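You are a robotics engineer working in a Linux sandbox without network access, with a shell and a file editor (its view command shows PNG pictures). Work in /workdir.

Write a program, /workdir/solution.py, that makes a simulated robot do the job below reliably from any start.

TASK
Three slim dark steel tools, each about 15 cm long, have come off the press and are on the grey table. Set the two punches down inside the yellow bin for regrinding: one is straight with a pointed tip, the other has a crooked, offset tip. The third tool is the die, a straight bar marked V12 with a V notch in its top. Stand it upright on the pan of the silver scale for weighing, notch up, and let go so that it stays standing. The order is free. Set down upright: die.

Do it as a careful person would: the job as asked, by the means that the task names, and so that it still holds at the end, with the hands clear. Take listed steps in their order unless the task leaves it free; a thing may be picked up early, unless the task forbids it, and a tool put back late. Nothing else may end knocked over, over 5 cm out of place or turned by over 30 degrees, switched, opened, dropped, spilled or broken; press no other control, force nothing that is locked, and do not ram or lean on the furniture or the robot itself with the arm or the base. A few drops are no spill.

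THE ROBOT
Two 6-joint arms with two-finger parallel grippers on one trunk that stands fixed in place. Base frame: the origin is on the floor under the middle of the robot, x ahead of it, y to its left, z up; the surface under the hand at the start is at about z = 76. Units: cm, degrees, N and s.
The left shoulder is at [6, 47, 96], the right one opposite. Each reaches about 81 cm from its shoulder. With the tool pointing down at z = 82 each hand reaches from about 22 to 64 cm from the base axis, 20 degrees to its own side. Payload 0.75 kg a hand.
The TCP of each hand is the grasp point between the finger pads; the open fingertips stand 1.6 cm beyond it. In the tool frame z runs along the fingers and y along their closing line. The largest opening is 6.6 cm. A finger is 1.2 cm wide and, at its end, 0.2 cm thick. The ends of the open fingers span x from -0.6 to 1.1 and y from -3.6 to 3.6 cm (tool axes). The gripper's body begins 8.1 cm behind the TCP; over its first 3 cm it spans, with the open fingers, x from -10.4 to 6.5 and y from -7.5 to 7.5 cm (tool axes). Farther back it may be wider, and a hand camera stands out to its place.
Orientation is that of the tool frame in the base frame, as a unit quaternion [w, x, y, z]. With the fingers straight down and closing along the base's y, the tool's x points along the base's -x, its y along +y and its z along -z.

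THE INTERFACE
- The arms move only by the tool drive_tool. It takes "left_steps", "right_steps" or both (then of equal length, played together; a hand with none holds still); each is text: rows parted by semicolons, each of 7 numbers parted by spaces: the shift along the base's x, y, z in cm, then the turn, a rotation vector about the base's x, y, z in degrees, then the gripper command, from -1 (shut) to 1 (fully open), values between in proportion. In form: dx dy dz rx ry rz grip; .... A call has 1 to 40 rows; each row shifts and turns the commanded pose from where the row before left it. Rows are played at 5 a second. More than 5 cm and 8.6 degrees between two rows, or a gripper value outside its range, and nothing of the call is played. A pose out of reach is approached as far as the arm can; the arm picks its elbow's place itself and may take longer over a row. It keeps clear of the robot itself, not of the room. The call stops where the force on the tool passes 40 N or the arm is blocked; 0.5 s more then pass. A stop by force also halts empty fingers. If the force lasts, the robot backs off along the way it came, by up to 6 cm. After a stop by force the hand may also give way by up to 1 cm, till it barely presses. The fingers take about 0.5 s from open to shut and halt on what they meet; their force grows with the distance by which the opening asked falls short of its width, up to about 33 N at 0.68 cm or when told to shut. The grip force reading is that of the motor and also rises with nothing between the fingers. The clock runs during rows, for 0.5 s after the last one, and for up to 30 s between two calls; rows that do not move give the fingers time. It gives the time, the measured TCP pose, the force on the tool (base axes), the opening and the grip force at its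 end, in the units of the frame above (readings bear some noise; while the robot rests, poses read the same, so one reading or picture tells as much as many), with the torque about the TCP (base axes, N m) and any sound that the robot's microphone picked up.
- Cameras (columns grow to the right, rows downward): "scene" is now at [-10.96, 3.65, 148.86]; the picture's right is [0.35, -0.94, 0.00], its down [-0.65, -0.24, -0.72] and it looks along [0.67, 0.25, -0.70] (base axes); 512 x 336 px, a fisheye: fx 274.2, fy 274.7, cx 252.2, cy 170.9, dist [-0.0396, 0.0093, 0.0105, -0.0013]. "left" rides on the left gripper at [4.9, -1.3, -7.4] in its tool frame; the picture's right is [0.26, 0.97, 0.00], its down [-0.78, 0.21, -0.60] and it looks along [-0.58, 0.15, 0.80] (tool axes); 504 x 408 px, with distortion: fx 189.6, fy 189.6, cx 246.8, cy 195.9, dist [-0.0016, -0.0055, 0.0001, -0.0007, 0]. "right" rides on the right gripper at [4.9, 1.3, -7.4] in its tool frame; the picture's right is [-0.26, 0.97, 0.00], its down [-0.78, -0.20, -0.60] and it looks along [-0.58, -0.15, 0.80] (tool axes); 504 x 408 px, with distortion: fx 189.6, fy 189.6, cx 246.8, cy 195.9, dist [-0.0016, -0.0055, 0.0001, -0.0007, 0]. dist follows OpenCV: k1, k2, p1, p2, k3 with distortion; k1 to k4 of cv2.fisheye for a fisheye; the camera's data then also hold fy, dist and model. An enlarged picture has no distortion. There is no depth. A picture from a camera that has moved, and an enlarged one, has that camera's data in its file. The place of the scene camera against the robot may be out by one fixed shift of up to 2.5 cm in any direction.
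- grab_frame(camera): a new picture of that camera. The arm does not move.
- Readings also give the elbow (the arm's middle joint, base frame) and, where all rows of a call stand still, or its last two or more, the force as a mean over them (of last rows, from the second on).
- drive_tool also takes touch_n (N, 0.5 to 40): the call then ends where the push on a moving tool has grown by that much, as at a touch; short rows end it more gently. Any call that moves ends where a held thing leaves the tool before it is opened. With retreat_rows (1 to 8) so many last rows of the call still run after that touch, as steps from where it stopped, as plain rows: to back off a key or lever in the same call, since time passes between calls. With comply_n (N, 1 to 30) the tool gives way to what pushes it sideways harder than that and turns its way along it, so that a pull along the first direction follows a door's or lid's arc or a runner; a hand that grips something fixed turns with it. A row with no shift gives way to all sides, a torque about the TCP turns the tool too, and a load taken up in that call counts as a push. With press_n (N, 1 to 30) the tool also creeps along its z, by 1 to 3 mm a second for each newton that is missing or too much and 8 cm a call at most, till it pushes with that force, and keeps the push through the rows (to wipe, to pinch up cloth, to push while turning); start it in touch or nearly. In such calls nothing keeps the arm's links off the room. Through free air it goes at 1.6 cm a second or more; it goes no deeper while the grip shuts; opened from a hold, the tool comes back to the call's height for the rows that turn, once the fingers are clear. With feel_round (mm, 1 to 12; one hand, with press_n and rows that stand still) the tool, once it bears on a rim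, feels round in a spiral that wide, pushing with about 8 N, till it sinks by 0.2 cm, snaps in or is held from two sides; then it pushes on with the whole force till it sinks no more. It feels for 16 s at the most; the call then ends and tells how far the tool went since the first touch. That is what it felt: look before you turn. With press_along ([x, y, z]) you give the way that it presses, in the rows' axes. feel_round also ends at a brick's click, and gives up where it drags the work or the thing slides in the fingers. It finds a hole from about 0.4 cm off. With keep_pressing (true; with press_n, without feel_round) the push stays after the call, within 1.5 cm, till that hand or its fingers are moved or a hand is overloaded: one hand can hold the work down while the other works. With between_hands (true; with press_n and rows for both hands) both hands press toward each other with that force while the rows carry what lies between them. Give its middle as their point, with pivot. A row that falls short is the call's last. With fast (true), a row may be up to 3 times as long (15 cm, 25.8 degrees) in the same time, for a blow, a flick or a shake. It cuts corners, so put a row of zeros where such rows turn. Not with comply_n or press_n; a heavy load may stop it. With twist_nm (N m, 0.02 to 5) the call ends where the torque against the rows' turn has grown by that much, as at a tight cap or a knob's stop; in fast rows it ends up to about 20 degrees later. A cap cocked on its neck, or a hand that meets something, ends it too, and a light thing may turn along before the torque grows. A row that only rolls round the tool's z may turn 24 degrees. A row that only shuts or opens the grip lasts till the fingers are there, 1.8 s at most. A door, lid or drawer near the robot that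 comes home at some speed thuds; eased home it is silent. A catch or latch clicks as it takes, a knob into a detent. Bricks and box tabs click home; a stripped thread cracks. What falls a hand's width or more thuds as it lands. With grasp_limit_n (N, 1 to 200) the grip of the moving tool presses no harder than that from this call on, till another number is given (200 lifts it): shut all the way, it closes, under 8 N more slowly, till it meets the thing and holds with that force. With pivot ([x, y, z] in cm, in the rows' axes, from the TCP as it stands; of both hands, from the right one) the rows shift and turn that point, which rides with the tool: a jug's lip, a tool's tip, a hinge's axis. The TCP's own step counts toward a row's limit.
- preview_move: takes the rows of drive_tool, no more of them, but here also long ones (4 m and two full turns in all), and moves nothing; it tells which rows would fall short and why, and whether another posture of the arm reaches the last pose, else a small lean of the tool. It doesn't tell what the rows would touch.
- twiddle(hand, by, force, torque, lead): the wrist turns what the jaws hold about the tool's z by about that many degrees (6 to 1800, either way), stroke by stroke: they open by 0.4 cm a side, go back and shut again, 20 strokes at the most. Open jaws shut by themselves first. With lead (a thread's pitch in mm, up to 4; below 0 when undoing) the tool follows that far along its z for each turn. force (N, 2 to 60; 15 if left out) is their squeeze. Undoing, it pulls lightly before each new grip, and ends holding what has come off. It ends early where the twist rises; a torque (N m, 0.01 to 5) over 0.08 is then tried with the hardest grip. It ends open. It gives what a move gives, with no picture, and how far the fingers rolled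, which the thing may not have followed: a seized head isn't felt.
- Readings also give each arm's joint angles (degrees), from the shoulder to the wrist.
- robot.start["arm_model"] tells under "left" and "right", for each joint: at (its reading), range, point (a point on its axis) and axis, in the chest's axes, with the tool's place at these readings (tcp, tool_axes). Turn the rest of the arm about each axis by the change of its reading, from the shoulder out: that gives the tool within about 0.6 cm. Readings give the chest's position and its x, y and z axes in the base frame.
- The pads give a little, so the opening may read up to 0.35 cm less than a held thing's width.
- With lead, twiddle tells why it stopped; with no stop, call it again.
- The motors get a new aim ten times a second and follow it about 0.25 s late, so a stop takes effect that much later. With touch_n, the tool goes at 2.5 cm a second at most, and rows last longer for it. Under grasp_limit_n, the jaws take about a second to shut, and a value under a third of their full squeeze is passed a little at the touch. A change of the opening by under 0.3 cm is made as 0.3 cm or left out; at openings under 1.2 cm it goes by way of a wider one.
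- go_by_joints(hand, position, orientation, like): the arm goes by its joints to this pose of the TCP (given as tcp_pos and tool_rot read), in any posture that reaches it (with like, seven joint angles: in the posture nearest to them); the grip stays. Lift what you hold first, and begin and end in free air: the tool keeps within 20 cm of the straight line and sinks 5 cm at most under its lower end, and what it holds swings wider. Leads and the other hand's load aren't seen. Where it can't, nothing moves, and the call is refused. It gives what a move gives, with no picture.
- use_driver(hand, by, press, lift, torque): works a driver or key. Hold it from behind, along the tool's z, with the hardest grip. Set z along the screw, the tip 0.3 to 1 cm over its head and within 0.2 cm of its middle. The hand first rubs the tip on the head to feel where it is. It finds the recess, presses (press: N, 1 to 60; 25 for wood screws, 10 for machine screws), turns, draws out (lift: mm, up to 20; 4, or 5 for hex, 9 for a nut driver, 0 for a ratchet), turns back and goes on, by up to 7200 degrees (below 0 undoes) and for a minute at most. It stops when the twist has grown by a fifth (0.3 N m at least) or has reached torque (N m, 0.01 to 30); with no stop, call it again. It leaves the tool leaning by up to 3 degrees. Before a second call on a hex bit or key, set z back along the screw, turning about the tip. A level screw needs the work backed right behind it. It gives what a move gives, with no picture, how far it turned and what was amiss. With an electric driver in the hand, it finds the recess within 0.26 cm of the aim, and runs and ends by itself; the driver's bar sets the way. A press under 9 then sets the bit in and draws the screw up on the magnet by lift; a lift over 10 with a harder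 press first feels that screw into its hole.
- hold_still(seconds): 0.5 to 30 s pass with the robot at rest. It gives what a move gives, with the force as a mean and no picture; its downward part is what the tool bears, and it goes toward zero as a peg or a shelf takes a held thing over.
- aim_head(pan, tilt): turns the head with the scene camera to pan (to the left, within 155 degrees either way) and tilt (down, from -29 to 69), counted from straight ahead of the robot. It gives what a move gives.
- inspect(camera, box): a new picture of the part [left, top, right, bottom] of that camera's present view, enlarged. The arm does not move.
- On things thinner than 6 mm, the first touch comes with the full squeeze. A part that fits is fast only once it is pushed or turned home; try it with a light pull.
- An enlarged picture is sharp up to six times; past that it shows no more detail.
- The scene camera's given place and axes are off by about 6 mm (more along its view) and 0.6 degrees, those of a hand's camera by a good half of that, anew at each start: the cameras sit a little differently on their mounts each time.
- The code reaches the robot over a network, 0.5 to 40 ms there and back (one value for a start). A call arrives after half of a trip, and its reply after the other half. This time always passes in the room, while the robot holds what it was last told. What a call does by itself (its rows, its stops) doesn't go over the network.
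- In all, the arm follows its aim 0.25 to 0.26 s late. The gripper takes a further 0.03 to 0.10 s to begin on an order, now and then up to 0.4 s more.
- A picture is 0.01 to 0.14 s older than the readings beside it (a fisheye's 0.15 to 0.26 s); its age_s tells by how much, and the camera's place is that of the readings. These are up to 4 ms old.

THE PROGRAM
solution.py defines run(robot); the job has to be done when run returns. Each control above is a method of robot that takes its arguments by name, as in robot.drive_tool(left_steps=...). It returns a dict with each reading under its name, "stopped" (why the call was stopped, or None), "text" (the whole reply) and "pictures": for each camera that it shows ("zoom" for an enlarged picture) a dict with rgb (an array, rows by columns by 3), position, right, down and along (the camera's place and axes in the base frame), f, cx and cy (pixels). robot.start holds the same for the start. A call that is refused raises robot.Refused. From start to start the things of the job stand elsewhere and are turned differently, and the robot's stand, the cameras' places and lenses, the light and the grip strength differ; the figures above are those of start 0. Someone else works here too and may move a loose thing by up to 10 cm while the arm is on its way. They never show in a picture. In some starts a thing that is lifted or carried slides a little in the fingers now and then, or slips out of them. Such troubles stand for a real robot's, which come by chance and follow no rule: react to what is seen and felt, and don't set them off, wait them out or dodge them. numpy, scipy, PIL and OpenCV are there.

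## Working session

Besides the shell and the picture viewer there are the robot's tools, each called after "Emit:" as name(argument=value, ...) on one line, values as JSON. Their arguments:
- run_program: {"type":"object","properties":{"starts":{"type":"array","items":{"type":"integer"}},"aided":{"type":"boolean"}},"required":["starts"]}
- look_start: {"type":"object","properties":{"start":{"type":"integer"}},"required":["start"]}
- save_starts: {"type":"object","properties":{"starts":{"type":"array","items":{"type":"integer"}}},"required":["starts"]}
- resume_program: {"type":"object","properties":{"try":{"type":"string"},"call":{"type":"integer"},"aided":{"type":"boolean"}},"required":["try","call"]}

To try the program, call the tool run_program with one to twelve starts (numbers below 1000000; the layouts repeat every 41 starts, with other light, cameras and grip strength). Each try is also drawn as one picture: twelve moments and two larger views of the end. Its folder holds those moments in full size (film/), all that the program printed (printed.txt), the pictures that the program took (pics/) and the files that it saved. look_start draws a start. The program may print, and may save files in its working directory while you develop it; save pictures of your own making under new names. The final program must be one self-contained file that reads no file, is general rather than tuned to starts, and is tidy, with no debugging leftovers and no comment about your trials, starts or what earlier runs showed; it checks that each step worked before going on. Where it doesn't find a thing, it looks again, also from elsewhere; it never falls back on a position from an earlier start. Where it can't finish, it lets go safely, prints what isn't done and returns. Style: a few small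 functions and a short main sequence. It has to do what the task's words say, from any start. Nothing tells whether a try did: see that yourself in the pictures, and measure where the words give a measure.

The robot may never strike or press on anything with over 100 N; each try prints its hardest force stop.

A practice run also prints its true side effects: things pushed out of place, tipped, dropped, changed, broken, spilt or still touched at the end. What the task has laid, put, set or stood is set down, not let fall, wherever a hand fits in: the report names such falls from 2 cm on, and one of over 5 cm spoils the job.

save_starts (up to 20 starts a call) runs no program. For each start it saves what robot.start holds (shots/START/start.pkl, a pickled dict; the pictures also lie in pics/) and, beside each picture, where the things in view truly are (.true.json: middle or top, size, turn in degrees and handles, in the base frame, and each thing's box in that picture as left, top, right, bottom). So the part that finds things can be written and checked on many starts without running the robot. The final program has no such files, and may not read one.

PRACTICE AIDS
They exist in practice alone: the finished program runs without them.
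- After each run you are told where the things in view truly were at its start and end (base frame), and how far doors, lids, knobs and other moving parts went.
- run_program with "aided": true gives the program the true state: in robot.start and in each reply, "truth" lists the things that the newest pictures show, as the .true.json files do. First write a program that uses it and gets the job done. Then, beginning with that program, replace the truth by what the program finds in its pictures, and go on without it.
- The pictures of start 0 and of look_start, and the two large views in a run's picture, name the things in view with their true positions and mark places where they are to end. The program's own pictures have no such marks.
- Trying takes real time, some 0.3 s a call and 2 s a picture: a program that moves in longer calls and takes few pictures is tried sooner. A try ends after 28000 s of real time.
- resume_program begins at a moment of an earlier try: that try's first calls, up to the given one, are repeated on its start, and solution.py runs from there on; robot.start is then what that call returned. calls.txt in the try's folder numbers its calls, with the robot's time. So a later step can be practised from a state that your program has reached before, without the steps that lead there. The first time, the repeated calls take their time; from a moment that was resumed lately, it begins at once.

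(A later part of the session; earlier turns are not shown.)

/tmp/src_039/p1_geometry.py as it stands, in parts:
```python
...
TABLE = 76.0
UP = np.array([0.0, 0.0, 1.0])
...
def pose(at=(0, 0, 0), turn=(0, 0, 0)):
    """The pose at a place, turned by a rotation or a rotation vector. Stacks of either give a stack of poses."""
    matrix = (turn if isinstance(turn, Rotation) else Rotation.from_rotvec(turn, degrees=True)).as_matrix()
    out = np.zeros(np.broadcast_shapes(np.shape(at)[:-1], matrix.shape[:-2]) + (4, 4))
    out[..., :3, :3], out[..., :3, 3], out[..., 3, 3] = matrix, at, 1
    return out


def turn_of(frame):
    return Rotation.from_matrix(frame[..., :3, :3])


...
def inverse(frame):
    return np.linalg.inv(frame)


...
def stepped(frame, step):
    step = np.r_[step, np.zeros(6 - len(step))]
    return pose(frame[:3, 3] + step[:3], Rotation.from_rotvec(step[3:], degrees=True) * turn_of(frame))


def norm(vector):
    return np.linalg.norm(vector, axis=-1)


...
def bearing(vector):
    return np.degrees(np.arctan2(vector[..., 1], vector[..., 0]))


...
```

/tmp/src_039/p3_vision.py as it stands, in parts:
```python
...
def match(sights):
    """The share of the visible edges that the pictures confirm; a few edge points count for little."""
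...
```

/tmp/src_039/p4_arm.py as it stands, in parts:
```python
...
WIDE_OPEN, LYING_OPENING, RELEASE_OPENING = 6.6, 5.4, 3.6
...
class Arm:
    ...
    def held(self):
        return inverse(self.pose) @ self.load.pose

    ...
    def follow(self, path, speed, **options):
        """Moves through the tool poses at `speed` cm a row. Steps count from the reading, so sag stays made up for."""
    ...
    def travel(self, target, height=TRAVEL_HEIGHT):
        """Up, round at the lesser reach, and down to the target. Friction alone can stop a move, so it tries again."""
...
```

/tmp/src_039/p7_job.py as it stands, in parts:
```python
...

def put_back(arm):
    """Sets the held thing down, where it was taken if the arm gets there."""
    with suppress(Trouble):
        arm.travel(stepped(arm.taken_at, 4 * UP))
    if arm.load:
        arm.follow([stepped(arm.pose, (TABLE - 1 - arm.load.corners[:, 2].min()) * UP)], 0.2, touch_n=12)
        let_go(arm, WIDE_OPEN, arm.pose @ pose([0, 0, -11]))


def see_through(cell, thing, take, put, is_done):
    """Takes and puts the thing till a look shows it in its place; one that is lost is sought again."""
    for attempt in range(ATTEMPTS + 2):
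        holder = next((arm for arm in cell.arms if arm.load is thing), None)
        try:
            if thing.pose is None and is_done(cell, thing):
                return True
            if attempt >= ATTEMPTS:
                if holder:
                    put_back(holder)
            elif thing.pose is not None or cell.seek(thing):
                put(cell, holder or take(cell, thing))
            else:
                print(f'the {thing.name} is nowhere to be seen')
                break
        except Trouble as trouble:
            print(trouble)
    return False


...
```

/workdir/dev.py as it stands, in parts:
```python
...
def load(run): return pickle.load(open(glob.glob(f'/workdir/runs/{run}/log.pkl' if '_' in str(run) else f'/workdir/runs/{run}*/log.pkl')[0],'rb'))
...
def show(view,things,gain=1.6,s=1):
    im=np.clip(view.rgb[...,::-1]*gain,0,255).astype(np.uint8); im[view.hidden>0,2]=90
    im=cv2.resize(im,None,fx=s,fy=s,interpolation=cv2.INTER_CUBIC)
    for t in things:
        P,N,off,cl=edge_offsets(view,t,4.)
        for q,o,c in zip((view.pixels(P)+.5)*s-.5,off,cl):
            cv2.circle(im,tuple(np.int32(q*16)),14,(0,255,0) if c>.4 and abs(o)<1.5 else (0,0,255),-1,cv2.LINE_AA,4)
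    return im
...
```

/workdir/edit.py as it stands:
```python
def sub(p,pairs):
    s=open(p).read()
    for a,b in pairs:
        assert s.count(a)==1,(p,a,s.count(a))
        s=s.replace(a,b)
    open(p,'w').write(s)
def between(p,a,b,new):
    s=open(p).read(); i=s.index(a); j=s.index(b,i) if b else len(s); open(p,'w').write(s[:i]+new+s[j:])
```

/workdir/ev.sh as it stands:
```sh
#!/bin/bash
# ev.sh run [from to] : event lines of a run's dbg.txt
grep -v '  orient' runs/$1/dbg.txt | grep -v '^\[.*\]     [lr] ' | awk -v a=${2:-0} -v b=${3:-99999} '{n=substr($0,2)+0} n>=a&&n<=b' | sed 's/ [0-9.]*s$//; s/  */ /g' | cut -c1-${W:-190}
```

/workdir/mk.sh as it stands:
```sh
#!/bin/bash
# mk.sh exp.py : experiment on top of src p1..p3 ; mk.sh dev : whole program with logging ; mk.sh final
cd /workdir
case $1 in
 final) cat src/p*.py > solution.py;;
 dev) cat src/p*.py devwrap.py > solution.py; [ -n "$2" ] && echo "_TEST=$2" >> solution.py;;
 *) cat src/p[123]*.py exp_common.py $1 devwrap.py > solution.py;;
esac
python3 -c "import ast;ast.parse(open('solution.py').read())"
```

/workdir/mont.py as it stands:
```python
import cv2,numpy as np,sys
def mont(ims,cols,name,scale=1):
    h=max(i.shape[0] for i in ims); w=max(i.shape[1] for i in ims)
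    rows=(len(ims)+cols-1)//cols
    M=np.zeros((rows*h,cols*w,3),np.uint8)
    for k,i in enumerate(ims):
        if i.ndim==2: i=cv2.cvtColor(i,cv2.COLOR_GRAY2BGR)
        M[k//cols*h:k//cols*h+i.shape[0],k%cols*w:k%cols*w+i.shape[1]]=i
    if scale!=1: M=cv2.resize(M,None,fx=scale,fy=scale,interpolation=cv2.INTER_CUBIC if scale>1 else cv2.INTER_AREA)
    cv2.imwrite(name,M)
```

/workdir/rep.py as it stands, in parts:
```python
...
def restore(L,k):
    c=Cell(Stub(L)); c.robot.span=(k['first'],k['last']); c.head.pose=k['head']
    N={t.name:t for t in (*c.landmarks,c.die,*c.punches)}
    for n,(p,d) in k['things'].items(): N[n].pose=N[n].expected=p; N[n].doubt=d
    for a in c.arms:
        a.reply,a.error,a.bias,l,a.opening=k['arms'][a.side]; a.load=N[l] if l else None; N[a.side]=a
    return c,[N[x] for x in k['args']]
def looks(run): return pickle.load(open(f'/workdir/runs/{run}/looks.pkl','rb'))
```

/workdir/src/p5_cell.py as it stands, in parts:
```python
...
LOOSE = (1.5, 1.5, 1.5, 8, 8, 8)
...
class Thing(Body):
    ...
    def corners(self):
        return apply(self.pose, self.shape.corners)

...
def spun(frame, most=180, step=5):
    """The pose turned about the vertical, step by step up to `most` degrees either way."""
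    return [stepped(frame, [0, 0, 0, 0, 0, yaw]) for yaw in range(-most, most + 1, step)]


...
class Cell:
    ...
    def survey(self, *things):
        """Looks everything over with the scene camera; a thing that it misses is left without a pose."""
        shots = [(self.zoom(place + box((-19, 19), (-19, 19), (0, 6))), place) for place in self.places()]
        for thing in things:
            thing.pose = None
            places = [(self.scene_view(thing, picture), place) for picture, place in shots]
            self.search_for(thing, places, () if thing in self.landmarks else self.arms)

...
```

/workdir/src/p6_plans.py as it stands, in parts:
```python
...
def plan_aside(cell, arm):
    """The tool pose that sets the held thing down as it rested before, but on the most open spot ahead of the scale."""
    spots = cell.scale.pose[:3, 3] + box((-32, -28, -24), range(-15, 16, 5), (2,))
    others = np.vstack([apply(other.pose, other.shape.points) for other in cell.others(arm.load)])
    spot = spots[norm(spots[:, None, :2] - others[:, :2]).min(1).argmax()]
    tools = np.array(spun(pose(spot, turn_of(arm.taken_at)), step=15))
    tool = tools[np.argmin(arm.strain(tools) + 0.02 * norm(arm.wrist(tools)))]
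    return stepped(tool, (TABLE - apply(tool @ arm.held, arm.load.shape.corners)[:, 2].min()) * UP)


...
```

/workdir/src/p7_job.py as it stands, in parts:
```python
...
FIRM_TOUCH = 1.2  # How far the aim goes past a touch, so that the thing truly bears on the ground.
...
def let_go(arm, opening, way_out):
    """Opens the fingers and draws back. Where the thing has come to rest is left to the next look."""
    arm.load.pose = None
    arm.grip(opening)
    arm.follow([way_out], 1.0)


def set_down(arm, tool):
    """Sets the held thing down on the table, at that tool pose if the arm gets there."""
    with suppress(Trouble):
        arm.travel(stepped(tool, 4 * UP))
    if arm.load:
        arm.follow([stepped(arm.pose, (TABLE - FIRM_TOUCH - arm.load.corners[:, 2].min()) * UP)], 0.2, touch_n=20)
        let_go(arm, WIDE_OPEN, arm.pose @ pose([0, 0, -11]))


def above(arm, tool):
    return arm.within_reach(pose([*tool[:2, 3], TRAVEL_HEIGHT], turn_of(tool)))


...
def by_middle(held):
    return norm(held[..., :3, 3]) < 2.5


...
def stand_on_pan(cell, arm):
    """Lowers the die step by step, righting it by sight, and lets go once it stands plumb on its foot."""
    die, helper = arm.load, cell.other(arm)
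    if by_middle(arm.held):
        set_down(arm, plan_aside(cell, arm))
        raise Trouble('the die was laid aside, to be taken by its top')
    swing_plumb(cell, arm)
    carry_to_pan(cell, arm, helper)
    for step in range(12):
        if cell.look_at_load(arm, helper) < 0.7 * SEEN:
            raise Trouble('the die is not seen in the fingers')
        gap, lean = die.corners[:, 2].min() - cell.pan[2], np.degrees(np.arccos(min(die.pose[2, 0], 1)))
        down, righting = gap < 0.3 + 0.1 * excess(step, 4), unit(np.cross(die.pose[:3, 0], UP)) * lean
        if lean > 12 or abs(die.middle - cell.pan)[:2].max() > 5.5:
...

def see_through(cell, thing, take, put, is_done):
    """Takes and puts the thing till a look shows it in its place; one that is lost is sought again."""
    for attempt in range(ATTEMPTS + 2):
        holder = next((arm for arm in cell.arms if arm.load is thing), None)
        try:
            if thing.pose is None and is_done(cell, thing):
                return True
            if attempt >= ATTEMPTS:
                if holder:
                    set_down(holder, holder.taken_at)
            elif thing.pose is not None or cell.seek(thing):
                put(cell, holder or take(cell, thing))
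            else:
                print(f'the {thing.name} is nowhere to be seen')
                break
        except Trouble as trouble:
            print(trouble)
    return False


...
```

```bash
cd /workdir; sed -n 24,46p runs/042_start103/dbg.txt | grep -v orient | cut -c1-230; sed -n 60,80p runs/042_start103/dbg.txt | grep -v orient | cut -c1-200; python3 - <<'E'
import sys; sys.path.insert(0,'/workdir')
from rep import *
L=load('042_start103'); last=None
for i,(n,k,o) in enumerate(L[:130]):
    for t in o.get('truth') or []:
        if t['name']=='parts scale pan' and t['top']!=last: last=t['top']; print(i,last)
E
```

```text
[ 55 218.9] look_at True 0.72 [0.7, 0.72] die at [ 64.8 -21.9  78.5] az -129 lean 90.0 low 77.79 | TRUE [64.5, -22.0, 78.5] yaw 68.0 tilt 90 low 77.8 [ 0.  -0.  -0.  -3.4  0.7  2.9] 0.6s
[ 56 221.0]     r 4 d [-0.   0.4 -2.5  0.4  0.7  0.4] at [ 64.5 -22.3  82.3] q [ 57.  -0.  48. -26.] F [-4. -3.  3.] w 6.59 0.1  
[ 57 222.2]     r 20 d [ 0.  0. -3.  0.  0.  0.] at [ 64.4 -22.3  82. ] q [ 57.  -0.  49. -26.] F [-9. -4. -2.] w 6.59 0.0 STOP stopped in row 3 (right hand): the force on the tool changed by as much as was asked; the  
[ 58 223.7]     r 18 d [ 0.   0.  -2.6  0.   0.   0. ] at [ 64.4 -22.2  82.2] q [ 56.  -0.  49. -26.] F [-12.  -6.  -1.] w 6.59 0.0 STOP stopped in row 5 (right hand): the force on the tool changed by as much as was asked; the  
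[ 59 228.2]     r 20 d [ 0.   0.  -2.9  0.   0.   0. ] at [ 64.6 -22.1  80.6] q [ 57.  -0.  46. -26.] F [5. 2. 7.] w 6.59 0.2  
[ 63 228.2] look_at True 0.67 [0.71, 0.67] die at [ 64.9 -21.9  78.5] az -129 lean 90.0 low 77.79 | TRUE [64.5, -22.0, 78.5] yaw 67.0 tilt 90 low 77.8 [-0.   0.  -0.  -3.6  0.6  3.2] 0.6s
[ 64 230.1]     r 3 d [0. 0. 0. 0. 0. 0.] at [ 64.6 -22.   80.6] q [ 57.  -0.  46. -26.] F [15.  5.  8.] w 3.96 32.9  
[ 65 232.3]     r 8 d [0.  0.  5.5 0.  0.  0. ] at [ 63.5 -22.6  81. ] q [ 56.  -0.  52. -26.] F [  3.   2. -16.] w 3.92 32.7  
[ 69 232.3] look_at_load 0.70 0.69 [0.67, 0.64] die at [ 63.9 -22.6  78.9] az -128 lean 88.9 low 78.03 | TRUE [63.6, -22.8, 79.0] yaw -180.0 tilt 89 low 78.1 [-0.   0.  -0.1 -3.6  0.2  3.2] 0.8s
[ 69 232.3] >> stand_on_pan  right
[ 69 232.3] >> set_down right 
[ 70 234.1]     r 40 d [-19.3  -7.1   2.2   3.9  -2.6 -44.3] at [ 63.3 -22.7  80.6] q [ 59.  -0.  48. -26.] F [-23. -10.  -2.] w 3.92 31.5 STOP stopped in row 3 (right hand): the force on the tool passed its limit at 40 N (the rea
[ 71 236.9]     r 40 d [ -8.2  -3.5  22.5   3.3   0.1 -19.9] at [ 62.4 -22.9  80.6] q [ 65.  -0.  45. -26.] F [-4. -0. -2.] w 3.92 31.2 STOP stopped in row 11 (right hand): the force on the tool passed its limit at 40 N (the readi
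[ 72 240.6]     r 40 d [  0.    0.   20.    5.5 -12.9   0. ] at [ 61.2 -22.9  81.3] q [ 65.   0.  49. -26.] F [-4. -2. -1.] w 3.89 30.3 STOP stopped in row 15 (right hand): the force on the tool passed its limit at 40 N (the readi
[ 73 244.8]     r 18 d [ 0.   0.  -3.4  0.   0.   0. ] at [ 62.1 -22.6  80.7] q [ 65.   0.  45. -26.] F [ 0. -1. 16.] w 3.89 30.4  
[ 73 244.8] >> let_go right  
[ 74 246.1]     r 3 d [0. 0. 0. 0. 0. 0.] at [ 62.5 -23.2  80.5] q [ 65.   0.  44. -25.] F [11.  0. 13.] w 6.52 0.0  
[ 75 248.4]     r 12 d [-4.  -0.6 10.6 -0.2  0.7  0.7] at [ 58.4 -23.6  81.2] q [ 72.   0.  48. -25.] F [-11.  -6.   4.] w 6.59 0.1 STOP stopped in row 9 (right hand): the force on the tool passed its limit at 40 N (the reading ['
[ 75 248.4] !! TROUBLE the die was laid aside, to be taken by its top
[ 75 248.4] >> die_on_pan  die
[105 297.6]     r 4 d [ 0.  -0.3 -2.7  2.  -0.1 -0.9] at [ 57.5 -23.8  81.8] q [ 72.  -6.  52. 164.] F [2. 2. 5.] w 6.59 0.0  
[106 301.3]     r 20 d [ 0.   0.  -2.9  0.   0.   0. ] at [ 57.5 -23.8  80.2] q [ 73.  -6.  50. 164.] F [ 0. -1.  2.] w 6.59 0.3 STOP stopped in row 16 (right hand): the force on the tool changed by a
[110 301.3] look_at True 0.59 [0.75, 0.58] die at [ 57.7 -23.5  78.5] az -133 lean 90.0 low 77.80 | TRUE [57.9, -23.4, 78.5] yaw 76.0 tilt 90 low 77.8 [ 0.   0.   0.1 -3.6 -0.4  3.1] 1.4s
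[111 304.0]     r 3 d [0. 0. 0. 0. 0. 0.] at [ 57.5 -23.7  80.2] q [ 73.  -6.  50. 164.] F [2. 2. 1.] w 3.92 32.8  
[112 306.1]     r 8 d [0.  0.  5.5 0.  0.  0. ] at [ 56.6 -23.9  82.4] q [ 71.  -5.  57. 164.] F [ -0.   2. -17.] w 3.89 31.8  
[116 306.1] look_at_load 0.72 0.69 [0.69, 0.65] die at [ 57.  -23.8  80.5] az -130 lean 72.7 low 77.47 | TRUE [57.2, -23.7, 80.5] yaw 46.0 tilt 107 low 77.5 [ 0.   0.   0.2 -2.9 -0.9  3. ] 1.8s
[116 306.1] >> stand_on_pan  right
[116 306.1] >> set_down right 
[117 310.0]     r 40 d [ -9.4  -4.3  20.4  -3.8  -2.3 134.6] at [ 56.8 -23.9  86. ] q [ 64.  -5.  67. 163.] F [ 3.  1. -0.] w 3.89 30.9 STOP stopped in row 6 (right hand): the force on the tool passed
[118 319.1]     r 40 d [-3.3 -1.5 16.8 -4.8 -6.6 46.8] at [ 53.6 -25.2 100.7] q [ 60.   4.  83. 111.] F [ -4.  -0. -14.] w 3.89 30.9  
[119 327.6]     r 40 d [-7.1 -3.2  0.  -0.4  3.5 99.8] at [ 47.  -28.4 101.2] q [ 63.   9. 102.  10.] F [19.  6. -5.] w 3.89 31.3  
[120 336.1]     r 40 d [-7.1 -3.2  0.  -1.   1.2 99.8] at [ 39.6 -31.5 102.1] q [ 85.  -9.  97. -82.] F [17.  9. -2.] w 3.89 30.8  
[121 344.6]     r 40 d [-7.   0.4 -0.8 -1.  -0.8 83.5] at [ 32.1 -31.1 102.1] q [ 113.  -13.   76. -152.] F [ 9.  7. -0.] w 3.89 31.1  
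[122 349.4]     r 21 d [  0.    0.  -16.8   0.    0.    0. ] at [ 31.9 -31.3  86.2] q [ 133.  -20.   42. -141.] F [1. 1. 2.] w 3.85 30.5  
[123 356.1]     r 31 d [ 0.  0. -6.  0.  0.  0.] at [ 32.  -31.3  80. ] q [ 136.  -28.   30. -132.] F [1. 2. 4.] w 3.85 29.4  
[123 356.1] >> let_go right  
[124 357.4]     r 3 d [0. 0. 0. 0. 0. 0.] at [ 32.1 -31.2  80. ] q [ 136.  -28.   30. -132.] F [2. 2. 4.] w 6.59 0.3  
[125 360.3]     r 12 d [-2.5  1.6 10.6 -0.1  0.1 -0. ] at [ 29.3 -30.1  89.6] q [ 132.  -18.   52. -138.] F [  0.  -0. -10.] w 6.59 0.2  
[125 360.3] !! TROUBLE the die was laid aside, to be taken by its top
0 [69.8, -15.0, 77.8]
75 [66.2, -16.6, 77.8]
```

```bash
cd /workdir; ls runs/043_start152/pics | grep '^o1[78]\|^o118' | head; python3 - <<'E'
import cv2,numpy as np,glob
fs=sorted(glob.glob('/workdir/runs/043_start152/**/o180_*',recursive=True)+glob.glob('/workdir/runs/043_start152/**/o1184_*',recursive=True))
print(fs)
ims=[cv2.imread(f)[:,:1024] for f in fs]
cv2.imwrite('/workdir/v/a.png',np.vstack(ims))
E
```

```text
['/workdir/runs/043_start152/o1184_look_at.jpg', '/workdir/runs/043_start152/o180_look_at.jpg']
```

View /workdir/v/a.png

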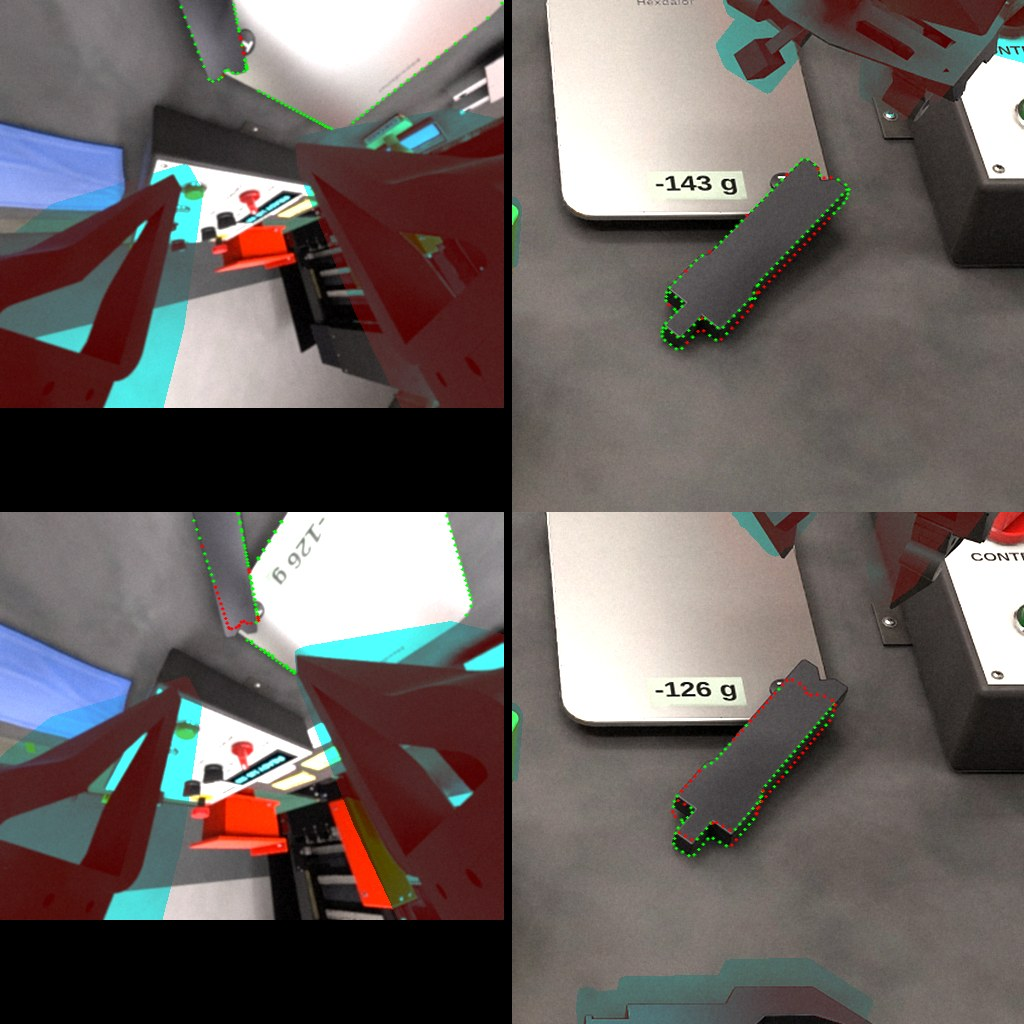

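```bash
cd /workdir; export OMP_NUM_THREADS=1; cat > v/sv.py <<'E'
import sys; sys.path.insert(0,'/workdir')
from rep import *
import dev
run,first,last=sys.argv[1],int(sys.argv[2]),int(sys.argv[3])
L=load(run); K=looks(run); c,_=restore(L,K[0])
for a in c.arms: a.reply=L[first-1][2]; a.error=np.eye(4); a.load=None; a.picture=None; a.bias=np.zeros(3)
c.robot.span=(first,last)
cr=dev.credit; ims=[]
def credit(t,S):
    r=cr(t,S); print('stance','LOOSE' if t.doubt is LOOSE else 'rest','credit %.2f'%r,[round(match([s]),2) for s in S],np.round(t.pose[:3,3],1),'az %.0f'%bearing(t.pose[:3,0]),'elev %.0f'%np.degrees(np.arcsin(t.pose[2,0])),'roll %.0f'%np.degrees(np.arcsin(t.pose[2,1])))
    if len(ims)<4 and norm(t.pose[:2,3]-(48.8,-17.9))<4: ims.append(np.hstack([cv2.resize(show(v,[t]),(512,420)) for v,_ in S]))
    return r
dev.credit=credit
c.survey(c.die); print(c.die.pose)
if ims: cv2.imwrite('v/a.png',np.vstack(ims[:3]))
E
python3 v/sv.py 043_start152 14 27
```

```text
Traceback (most recent call last):
  File "/workdir/v/sv.py", line 14, in <module>
    c.survey(c.die); print(c.die.pose)
    ~~~~~~~~^^^^^^^
  File "/workdir/src/p5_cell.py", line 202, in survey
    places = [(self.scene_view(thing, picture), place) for picture, place in shots]
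               ~~~~~~~~~~~~~~~^^^^^^^^^^^^^^^^
  File "/workdir/src/p5_cell.py", line 107, in scene_view
    return self.masked(view, thing, [box(*DECK), *self.left.parts(), *self.right.parts()])
                                                  ~~~~~~~~~~~~~~~^^
  File "/workdir/src/p4_arm.py", line 74, in parts
    shoulder, elbow, wrist = self.shoulder, self.reply[self.side + '_elbow'], self.wrist(self.pose) + self.shoulder
                                            ~~~~~~~~~~^^^^^^^^^^^^^^^^^^^^^^
KeyError: 'left_elbow'
```

```bash
cd /workdir; export OMP_NUM_THREADS=1; sed -i 's/a.reply=L\[first-1\]\[2\]/a.reply=[o for n,_,o in L[:first] if "left_elbow" in o][-1]/' v/sv.py; python3 v/sv.py 043_start152 14 27
```

```text
stance rest credit 0.36 [np.float64(0.36), np.float64(0.0)] [ 66.7 -29.5  83.5] az -20 elev 90 roll -0
stance rest credit 0.54 [np.float64(0.53), np.float64(0.5)] [ 49.3 -18.3  76.8] az -37 elev 0 roll -0
stance rest credit 0.49 [np.float64(0.49), np.float64(0.0)] [62.5 28.1 77.9] az -2 elev -2 roll 88
stance LOOSE credit 0.54 [np.float64(0.63), np.float64(0.57)] [ 49.1 -18.7  77.5] az -40 elev 11 roll -0
stance LOOSE credit -0.06 [np.float64(0.58), np.float64(0.0)] [63.6 27.5 79.2] az -177 elev 13 roll 77
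stance LOOSE credit 0.35 [np.float64(0.51), np.float64(0.32)] [ 52.5 -11.4  78.6] az -72 elev -21 roll 4
stance LOOSE credit -0.06 [np.float64(0.45), np.float64(0.0)] [32.5  1.2 79.6] az -19 elev -16 roll 73
stance LOOSE credit -0.06 [np.float64(0.53), np.float64(0.0)] [56.9 29.5 79.9] az -147 elev 37 roll -4
stance LOOSE credit -0.06 [np.float64(0.45), np.float64(0.0)] [32.3  0.7 80.5] az 166 elev 33 roll 57
stance LOOSE credit -0.06 [np.float64(0.54), np.float64(0.0)] [56.4 28.8 80.3] az 38 elev -38 roll 7
stance LOOSE credit -0.06 [np.float64(0.53), np.float64(0.0)] [33.2 -0.6 80.4] az -14 elev -35 roll 51
None
```

View /workdir/v/a.png

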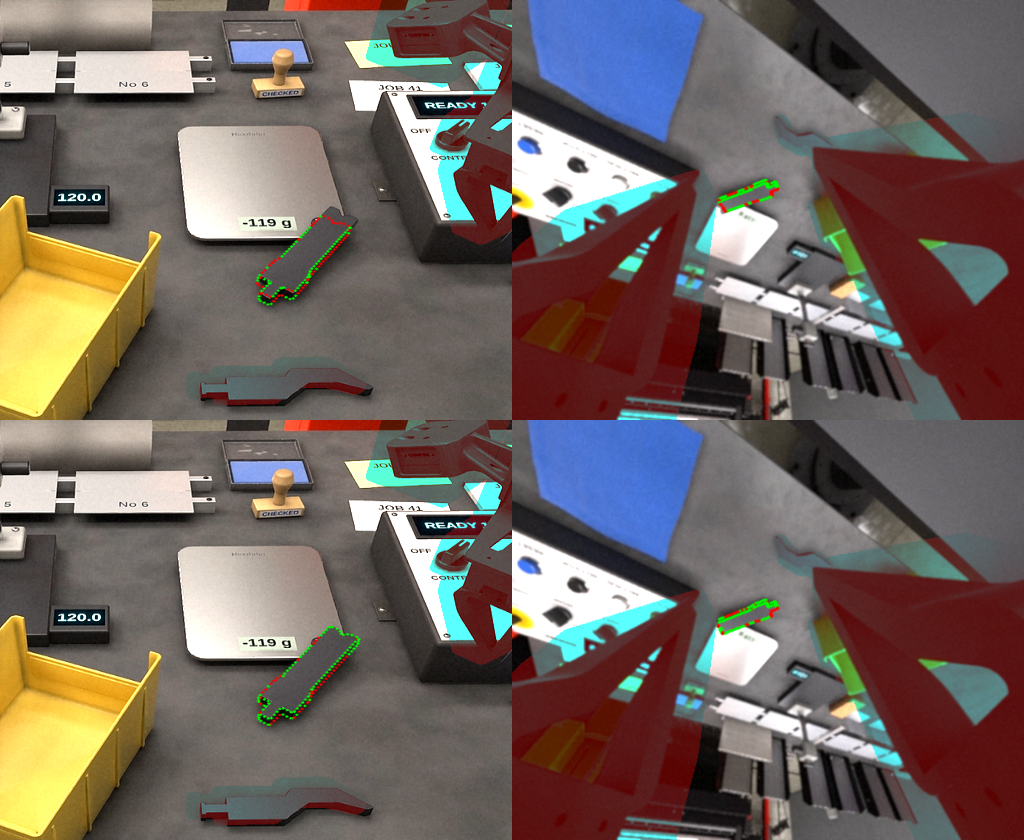

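```bash
cd /workdir; cat > v/ch.py <<'E'
import sys; sys.path.insert(0,'/workdir')
from edit import *
between('src/p7_job.py','def set_down(arm, tool):','def above(arm, tool):','''def set_down(arm):
    """Lowers the held thing to the table and lets go."""
    arm.follow([stepped(arm.pose, (TABLE - FIRM_TOUCH - arm.load.corners[:, 2].min()) * UP)], 0.2, touch_n=15)
    let_go(arm, WIDE_OPEN, arm.pose @ pose([0, 0, -11]))


''')
sub('src/p7_job.py',[
("    return norm(held[..., :3, 3]) < 2.5\n",'    """Tells if the die is held so near its middle that it would not hang plumb."""\n    return inverse(held)[..., 0, 3] < 2.5\n'),
("        set_down(arm, plan_aside(cell, arm))\n","        arm.travel(stepped(plan_aside(cell, arm), 4 * UP))\n        set_down(arm)\n"),
("                    set_down(holder, holder.taken_at)","                    put_back(holder)"),
("def see_through(",'''def put_back(arm):
    """Sets the held thing down, where it was taken if the arm gets there."""
    with suppress(Trouble):
        arm.travel(stepped(arm.taken_at, 4 * UP))
    if arm.load:
        set_down(arm)


def see_through('''),
])
sub('src/p6_plans.py',[
("spun(pose(spot, turn_of(arm.taken_at)), step=15))","spun(pose(spot, turn_of(arm.taken_at)), 60, 15))"),
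])
E
python3 v/ch.py; ./mk.sh dev; awk 'length>120' src/p*.py
```

```text
(no output)
```

Emit:
resume_program(try="039_start103", call=155, aided=true)

```text
start 103: the program ran to its end; ended at 472 s after 247 calls; force stops 1, the hardest at 40 N; side effects: none; picture: runs/044_start103/film.png
truly, at the start (base frame, cm): straight punch middle [41.0, 31.0, 76.7], turned -90.0 degrees; parts bin middle [40.1, 7.2, 82.2], turned 174.0 degrees; offset punch middle [36.5, -14.0, 76.7], turned -171.0 degrees; bending die middle [48.8, -21.2, 83.5], turned -90.0 degrees; parts scale pan top [69.8, -15.0, 77.8], turned -90.0 degrees
truly, at the end (base frame, cm): parts bin middle [40.1, 7.2, 82.2], turned 175.0 degrees; offset punch middle [43.5, 6.9, 77.1], turned -34.0 degrees; bending die middle [66.2, -14.1, 85.3], turned 111.0 degrees; parts scale pan top [69.8, -15.0, 77.8], turned -90.0 degrees; bend key middle [59.5, -35.0, 84.3], slid to -0.0 (shut 0.0, open 0.5); microfibre cloth middle [40.7, -49.2, 76.3], its own corners [[29.8, -37.9, 76.3], [29.3, -59.4, 76.4], [50.9, -60.0, 76.3], [51.5, -38.6, 76.4]], 100% lying open; belt run key middle [59.5, -42.0, 84.3], slid to -0.0 (shut 0.0, open 0.5); parts scale tare button middle [59.4, -20.5, 77.9], slid to -0.0 (shut 0.0, open 0.2); belt stop key middle [59.5, -49.0, 84.3], slid to -0.0 (shut 0.0, open 0.5); control switch middle [68.2, -35.0, 84.7], turned to 45.0 degrees (shut -45.0, open 45.0)
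truly, parts that move: parts scale tare button slides from 0 (shut) to 2 (open) mm: -0 at the start, -0 to 2 on the way, -0 at the end; control switch turns from -45 (shut) to 45 (open) degrees: 45 at the start, 45 to 45 on the way, 45 at the end; bend key slides from 0 (shut) to 5 (open) mm: -0 at the start, -0 to -0 on the way, -0 at the end; gauge slider slides from 0 (shut) to 98 (open) mm: 0 at the start, 0 to 0 on the way, 0 at the end; belt run key slides from 0 (shut) to 5 (open) mm: -0 at the start, -0 to -0 on the way, -0 at the end; angle dial turns from -50 (shut) to 50 (open) degrees: -50 at the start, -50 to -50 on the way, -50 at the end; other half of the number six blank turns from 0 (shut) to 90 (open) degrees: -0 at the start, -0 to -0 on the way, -0 at the end; belt stop key slides from 0 (shut) to 5 (open) mm: -0 at the start, -0 to -0 on the way, -0 at the end
the die has been moved
the die has been moved
the die has been moved
```

```bash
cd /workdir; W=185 ./ev.sh 044_start103 | head -70; python3 - <<'E'
import cv2,glob
f=sorted(glob.glob('/workdir/runs/044_start103/film/*'))[-1]; print(f)
E
```

```text
[ 0 0.0] drops {}
[ 12 159.3] search_for True 0.80 bin at [40.3 4.7 76. ] az 85 lean 90.0 low 76.00 | TRUE [40.1, 7.2, 82.2] yaw 174.0 tilt 0 low 76.0
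[ 13 159.3] search_for True 0.81 scale at [ 68.8 -17.8 76. ] az 0 lean 90.0 low 77.30 | TRUE [69.8, -15.0, 77.8] yaw -90.0 tilt None low 0
[ 27 159.3] search_for True 0.65 die at [ 62.4 -20.2 79.7] az -130 lean 88.3 low 77.80 | TRUE [62.0, -19.3, 79.7] yaw -41.0 tilt 91 low 77.6
[ 29 159.3] search_for True 0.68 straight punch at [40.9 30.9 76.7] az 90 lean 90.0 low 76.00 | TRUE [41.0, 31.0, 76.7] yaw -90.0 tilt 90 low 76.0
[ 31 159.3] search_for True 0.69 offset punch at [ 36.9 -14. 76.7] az -89 lean 90.0 low 76.00 | TRUE [36.5, -14.0, 76.7] yaw -171.0 tilt 90 low 76.0
[ 31 159.3] >> pick right die 
[ 38 196.8] look_at True 0.70 [0.7] die at [ 63.8 -16.9 79.7] az -132 lean 88.3 low 77.80 | TRUE [62.0, -19.3, 79.7] yaw -41.0 tilt 91 low 77.6 [ 0.4 -0.3 -0.6 0.9 1.3 1.8]
[ 38 196.8] !! TROUBLE the die has been moved
[ 38 196.8] >> pick right die 
[ 44 201.8] look_at True 0.55 [0.55] die at [ 60.9 -20.1 79.7] az -132 lean 88.3 low 77.80 | TRUE [62.0, -19.3, 79.7] yaw -41.0 tilt 91 low 77.6 [ 0. 0. -0. -1. -0.5 2.5]
[ 44 201.8] !! TROUBLE the die has been moved
[ 44 201.8] >> pick right die 
[ 50 207.0] look_at True 0.58 [0.58] die at [ 60.2 -20.6 79.7] az -132 lean 88.3 low 77.80 | TRUE [62.0, -19.3, 79.7] yaw -41.0 tilt 91 low 77.6 [ 0.1 0.1 -0.1 -0.9 0.2 2.1]
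[ 55 209.7] look_at True 0.69 [0.69] die at [ 61.8 -19.1 79.7] az -130 lean 88.3 low 77.80 | TRUE [62.0, -19.3, 79.7] yaw -41.0 tilt 91 low 77.6 [ 0. 0.1 0.5 -0.3 -0.1 2.3]
[ 55 209.7] !! TROUBLE the die has been moved
[ 55 209.7] >> pick right die 
[ 61 212.9] look_at True 0.68 [0.73, 0.68] die at [ 61.7 -19.1 79.7] az -130 lean 88.3 low 77.80 | TRUE [62.0, -19.3, 79.7] yaw -41.0 tilt 91 low 77.6 [-0.2 0.1 0.1 -2.2 -0.2 2.5]
[ 67 216.7] look_at True 0.64 [0.72, 0.63] die at [ 61.8 -19.5 79.7] az -131 lean 88.3 low 77.79 | TRUE [62.0, -19.3, 79.7] yaw -41.0 tilt 91 low 77.6 [-0.1 0.1 0.5 -3. -1.2 2.6]
[ 74 222.5] look_at True 0.64 [0.68, 0.64] die at [ 61.7 -19.4 79.7] az -131 lean 88.3 low 77.79 | TRUE [62.0, -19.3, 79.7] yaw -41.0 tilt 91 low 77.6 [ 0. 0. 0.1 -4.1 -1.7 3.6]
[ 80 226.8] look_at_load 0.80 0.77 [0.63, 0.76] die at [ 60.9 -19.9 81.9] az -130 lean 87.8 low 79.60 | TRUE [61.3, -19.7, 81.7] yaw -40.0 tilt 88 low 79.3 [ 0. 0.1 0.8 -3.8 -3.2 3.5]
[ 80 226.8] >> stand_on_pan right
[ 80 226.8] >> swing_plumb right
[ 90 254.6] look_at_load 0.80 0.78 [0.71, 0.67] die at [ 44.1 -26.1 85.6] az 177 lean 7.4 low 78.03 ax [6.7 3.1] | TRUE [43.2, -25.4, 87.2] yaw 88.0 tilt 6 low 79.5 [ 0. -0. 0.3 -3.2 -0
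[ 90 254.6] >> carry_to_pan right left
[101 269.2] look_at_load 0.84 0.76 [0.78, 0.64, 0.75] die at [ 66.2 -15.5 89.5] az -163 lean 1.9 low 81.93 ax [1.2 1.5] | TRUE [66.0, -14.8, 89.5] yaw 110.0 tilt 2 low 81.9 [-0.5 -0.3 -
[107 274.4] look_at_load 0.85 0.82 [0.77, 0.67, 0.75] die at [ 66.8 -15. 87. ] az -163 lean 0.4 low 79.54 ax [-0.4 0.1] | TRUE [66.5, -14.3, 87.1] yaw 111.0 tilt 1 low 79.6 [-0.4 -0.4 -
[113 278.0] look_at_load 0.84 0.83 [0.78, 0.69, 0.7] die at [ 66.5 -15. 85.5] az -163 lean 0.8 low 78.03 ax [ 0.6 -0.4] | TRUE [66.2, -14.3, 85.6] yaw 111.0 tilt 1 low 78.1 [-0.4 -0.4 -
[114 280.5] >> let_go right 
[116 284.9] >> die_on_pan die
[132 292.5] search_for True 0.88 die at [ 66.9 -14.1 85.3] az -162 lean 0.0 low 77.80 ax [-0. 0.] | TRUE [66.2, -14.1, 85.3] yaw 111.0 tilt 0 low 77.8
[132 292.5] >> pick left straight punch 
[139 313.2] look_at True 0.75 [0.68, 0.76] straight punch at [41. 31.5 76.7] az 91 lean 90.0 low 76.00 | TRUE [41.0, 31.0, 76.7] yaw -90.0 tilt 90 low 76.0 [-0.1 -0.1 0.7 0.8 -0.6 -0.7]
[144 316.6] look_at True 0.76 [0.77, 0.76] straight punch at [40.9 31.2 76.7] az 91 lean 90.0 low 76.00 | TRUE [41.0, 31.0, 76.7] yaw -90.0 tilt 90 low 76.0 [-0.1 0.1 0.6 0.8 -1.8 -0.1]
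[150 322.4] look_at True 0.74 [0.71, 0.74] straight punch at [40.8 31. 76.7] az 91 lean 90.0 low 76.00 | TRUE [41.0, 31.0, 76.7] yaw -90.0 tilt 90 low 76.0 [-0. 0.1 0.4 -0.5 -2.4 0.2]
[152 326.8] >> lay_in_bin left
[158 341.5] look_at_load 0.76 0.48 [0.68, 0.71] straight punch at [ 40.8 8.2 100. ] az -97 lean 42.6 low 93.67 | TRUE [41.0, 8.2, 100.1] yaw -84.0 tilt 137 low 93.8 [ 0.2 0.3 -0.4 -1.6 
[164 347.0] look_at_load 0.79 0.67 [0.71, 0.7] straight punch at [38.4 8.3 84.5] az -86 lean 55.9 low 79.48 | TRUE [38.8, 8.7, 84.7] yaw -86.0 tilt 124 low 79.7 [ 0. -0. -0.5 -0.6 1.2 -
[164 347.0] plan cost 4.1 mid 4.0 gap 0.00 sink 2.2 walls 1.5
[169 352.6] look_at_load 0.67 0.64 [0.63, 0.31] straight punch at [37.7 7.1 80. ] az -85 lean 69.5 low 76.54 | TRUE [38.3, 7.5, 79.9] yaw -88.0 tilt 111 low 76.4 [-0. -0. -0.1 -0.7 0.9 
[169 352.6] >> let_go left 
[172 358.6] >> punch_in_bin straight punch
[177 364.7] look_in_bin 30.0 shown 1.00
[177 364.7] >> pick right offset punch 
[186 397.4] look_at True 0.76 [0.61, 0.77] offset punch at [ 36.2 -14. 76.7] az -89 lean 90.0 low 76.00 | TRUE [36.5, -14.0, 76.7] yaw -171.0 tilt 90 low 76.0 [ 0. 0. 0.1 -2.6 1.2 3.6]
[191 400.5] look_at True 0.74 [0.69, 0.74] offset punch at [ 36.5 -14.1 76.7] az -89 lean 90.0 low 76.00 | TRUE [36.5, -14.0, 76.7] yaw -171.0 tilt 90 low 76.0 [-0.2 0.1 0.1 -1.9 -0.1 4
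[197 406.3] look_at True 0.73 [0.61, 0.73] offset punch at [ 36.6 -14.2 76.7] az -89 lean 90.0 low 76.00 | TRUE [36.5, -14.0, 76.7] yaw -171.0 tilt 90 low 76.0 [-0. 0. -0.1 -1.6 -0. 5.5
[199 411.3] >> lay_in_bin right
[205 424.9] look_at_load 0.62 0.56 [0.61, 0.49] offset punch at [44.8 6.7 99.6] az 85 lean 36.3 low 93.08 | TRUE [44.6, 6.4, 99.9] yaw -108.0 tilt 34 low 93.0 [ 0.1 -0. -0.7 -3.7 -1.7 2
[212 429.9] look_at_load 0.59 0.56 [0.51, 0.54] offset punch at [43.2 4.5 85.3] az 77 lean 43.0 low 79.30 | TRUE [42.8, 4.2, 85.6] yaw -116.0 tilt 42 low 79.3 [-0. -0. -0.3 -4.3 0.3 1.9
[212 429.9] plan cost 6.7 mid 5.8 gap 0.00 sink 1.2 walls 1.4
[217 434.5] look_at_load 0.60 0.53 [0.5, 0.57] offset punch at [43.7 6.5 82.2] az 76 lean 43.4 low 76.22 | TRUE [43.2, 6.1, 82.5] yaw -114.0 tilt 42 low 76.3 [-0. -0.1 -0.5 -3. 0.5 2.3]
[217 434.5] >> let_go right 
[220 440.2] >> punch_in_bin offset punch
[227 459.3] look_in_bin 57.75 shown 1.00
[227 459.3] >> die_on_pan die
[243 470.9] search_for True 0.86 die at [ 66.8 -14.3 85.3] az -164 lean 0.0 low 77.80 ax [-0. 0.] | TRUE [66.2, -14.1, 85.3] yaw 111.0 tilt 0 low 77.8
[243 470.9] cpu 88.880772188
/workdir/runs/044_start103/film/11_472s.png
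```

View /workdir/runs/044_start103/film.png

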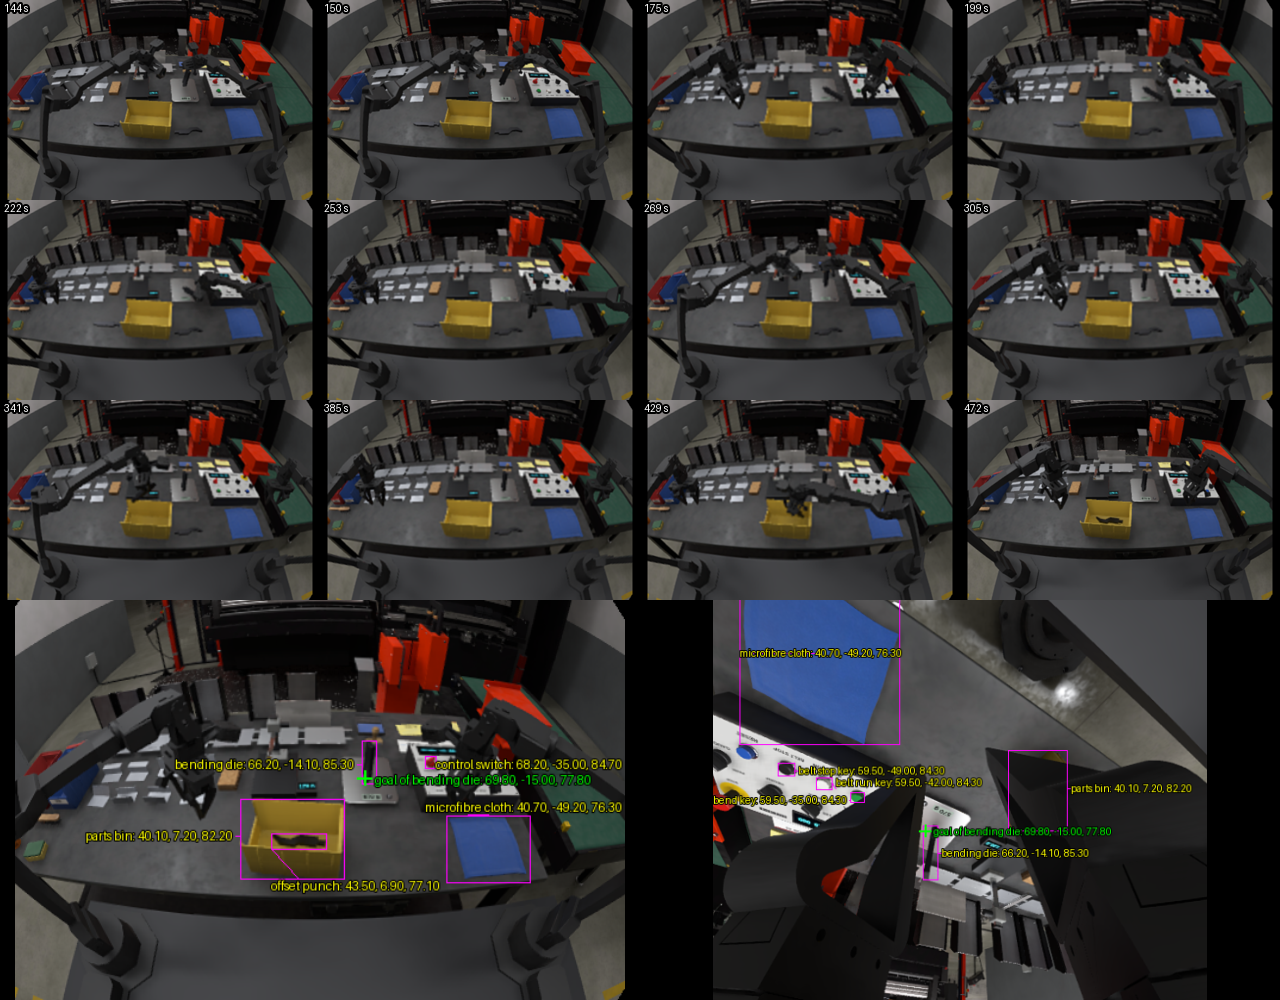

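```bash
cd /workdir; ./mk.sh dev "{'die':(2,22)}"
```

```text
(no output)
```

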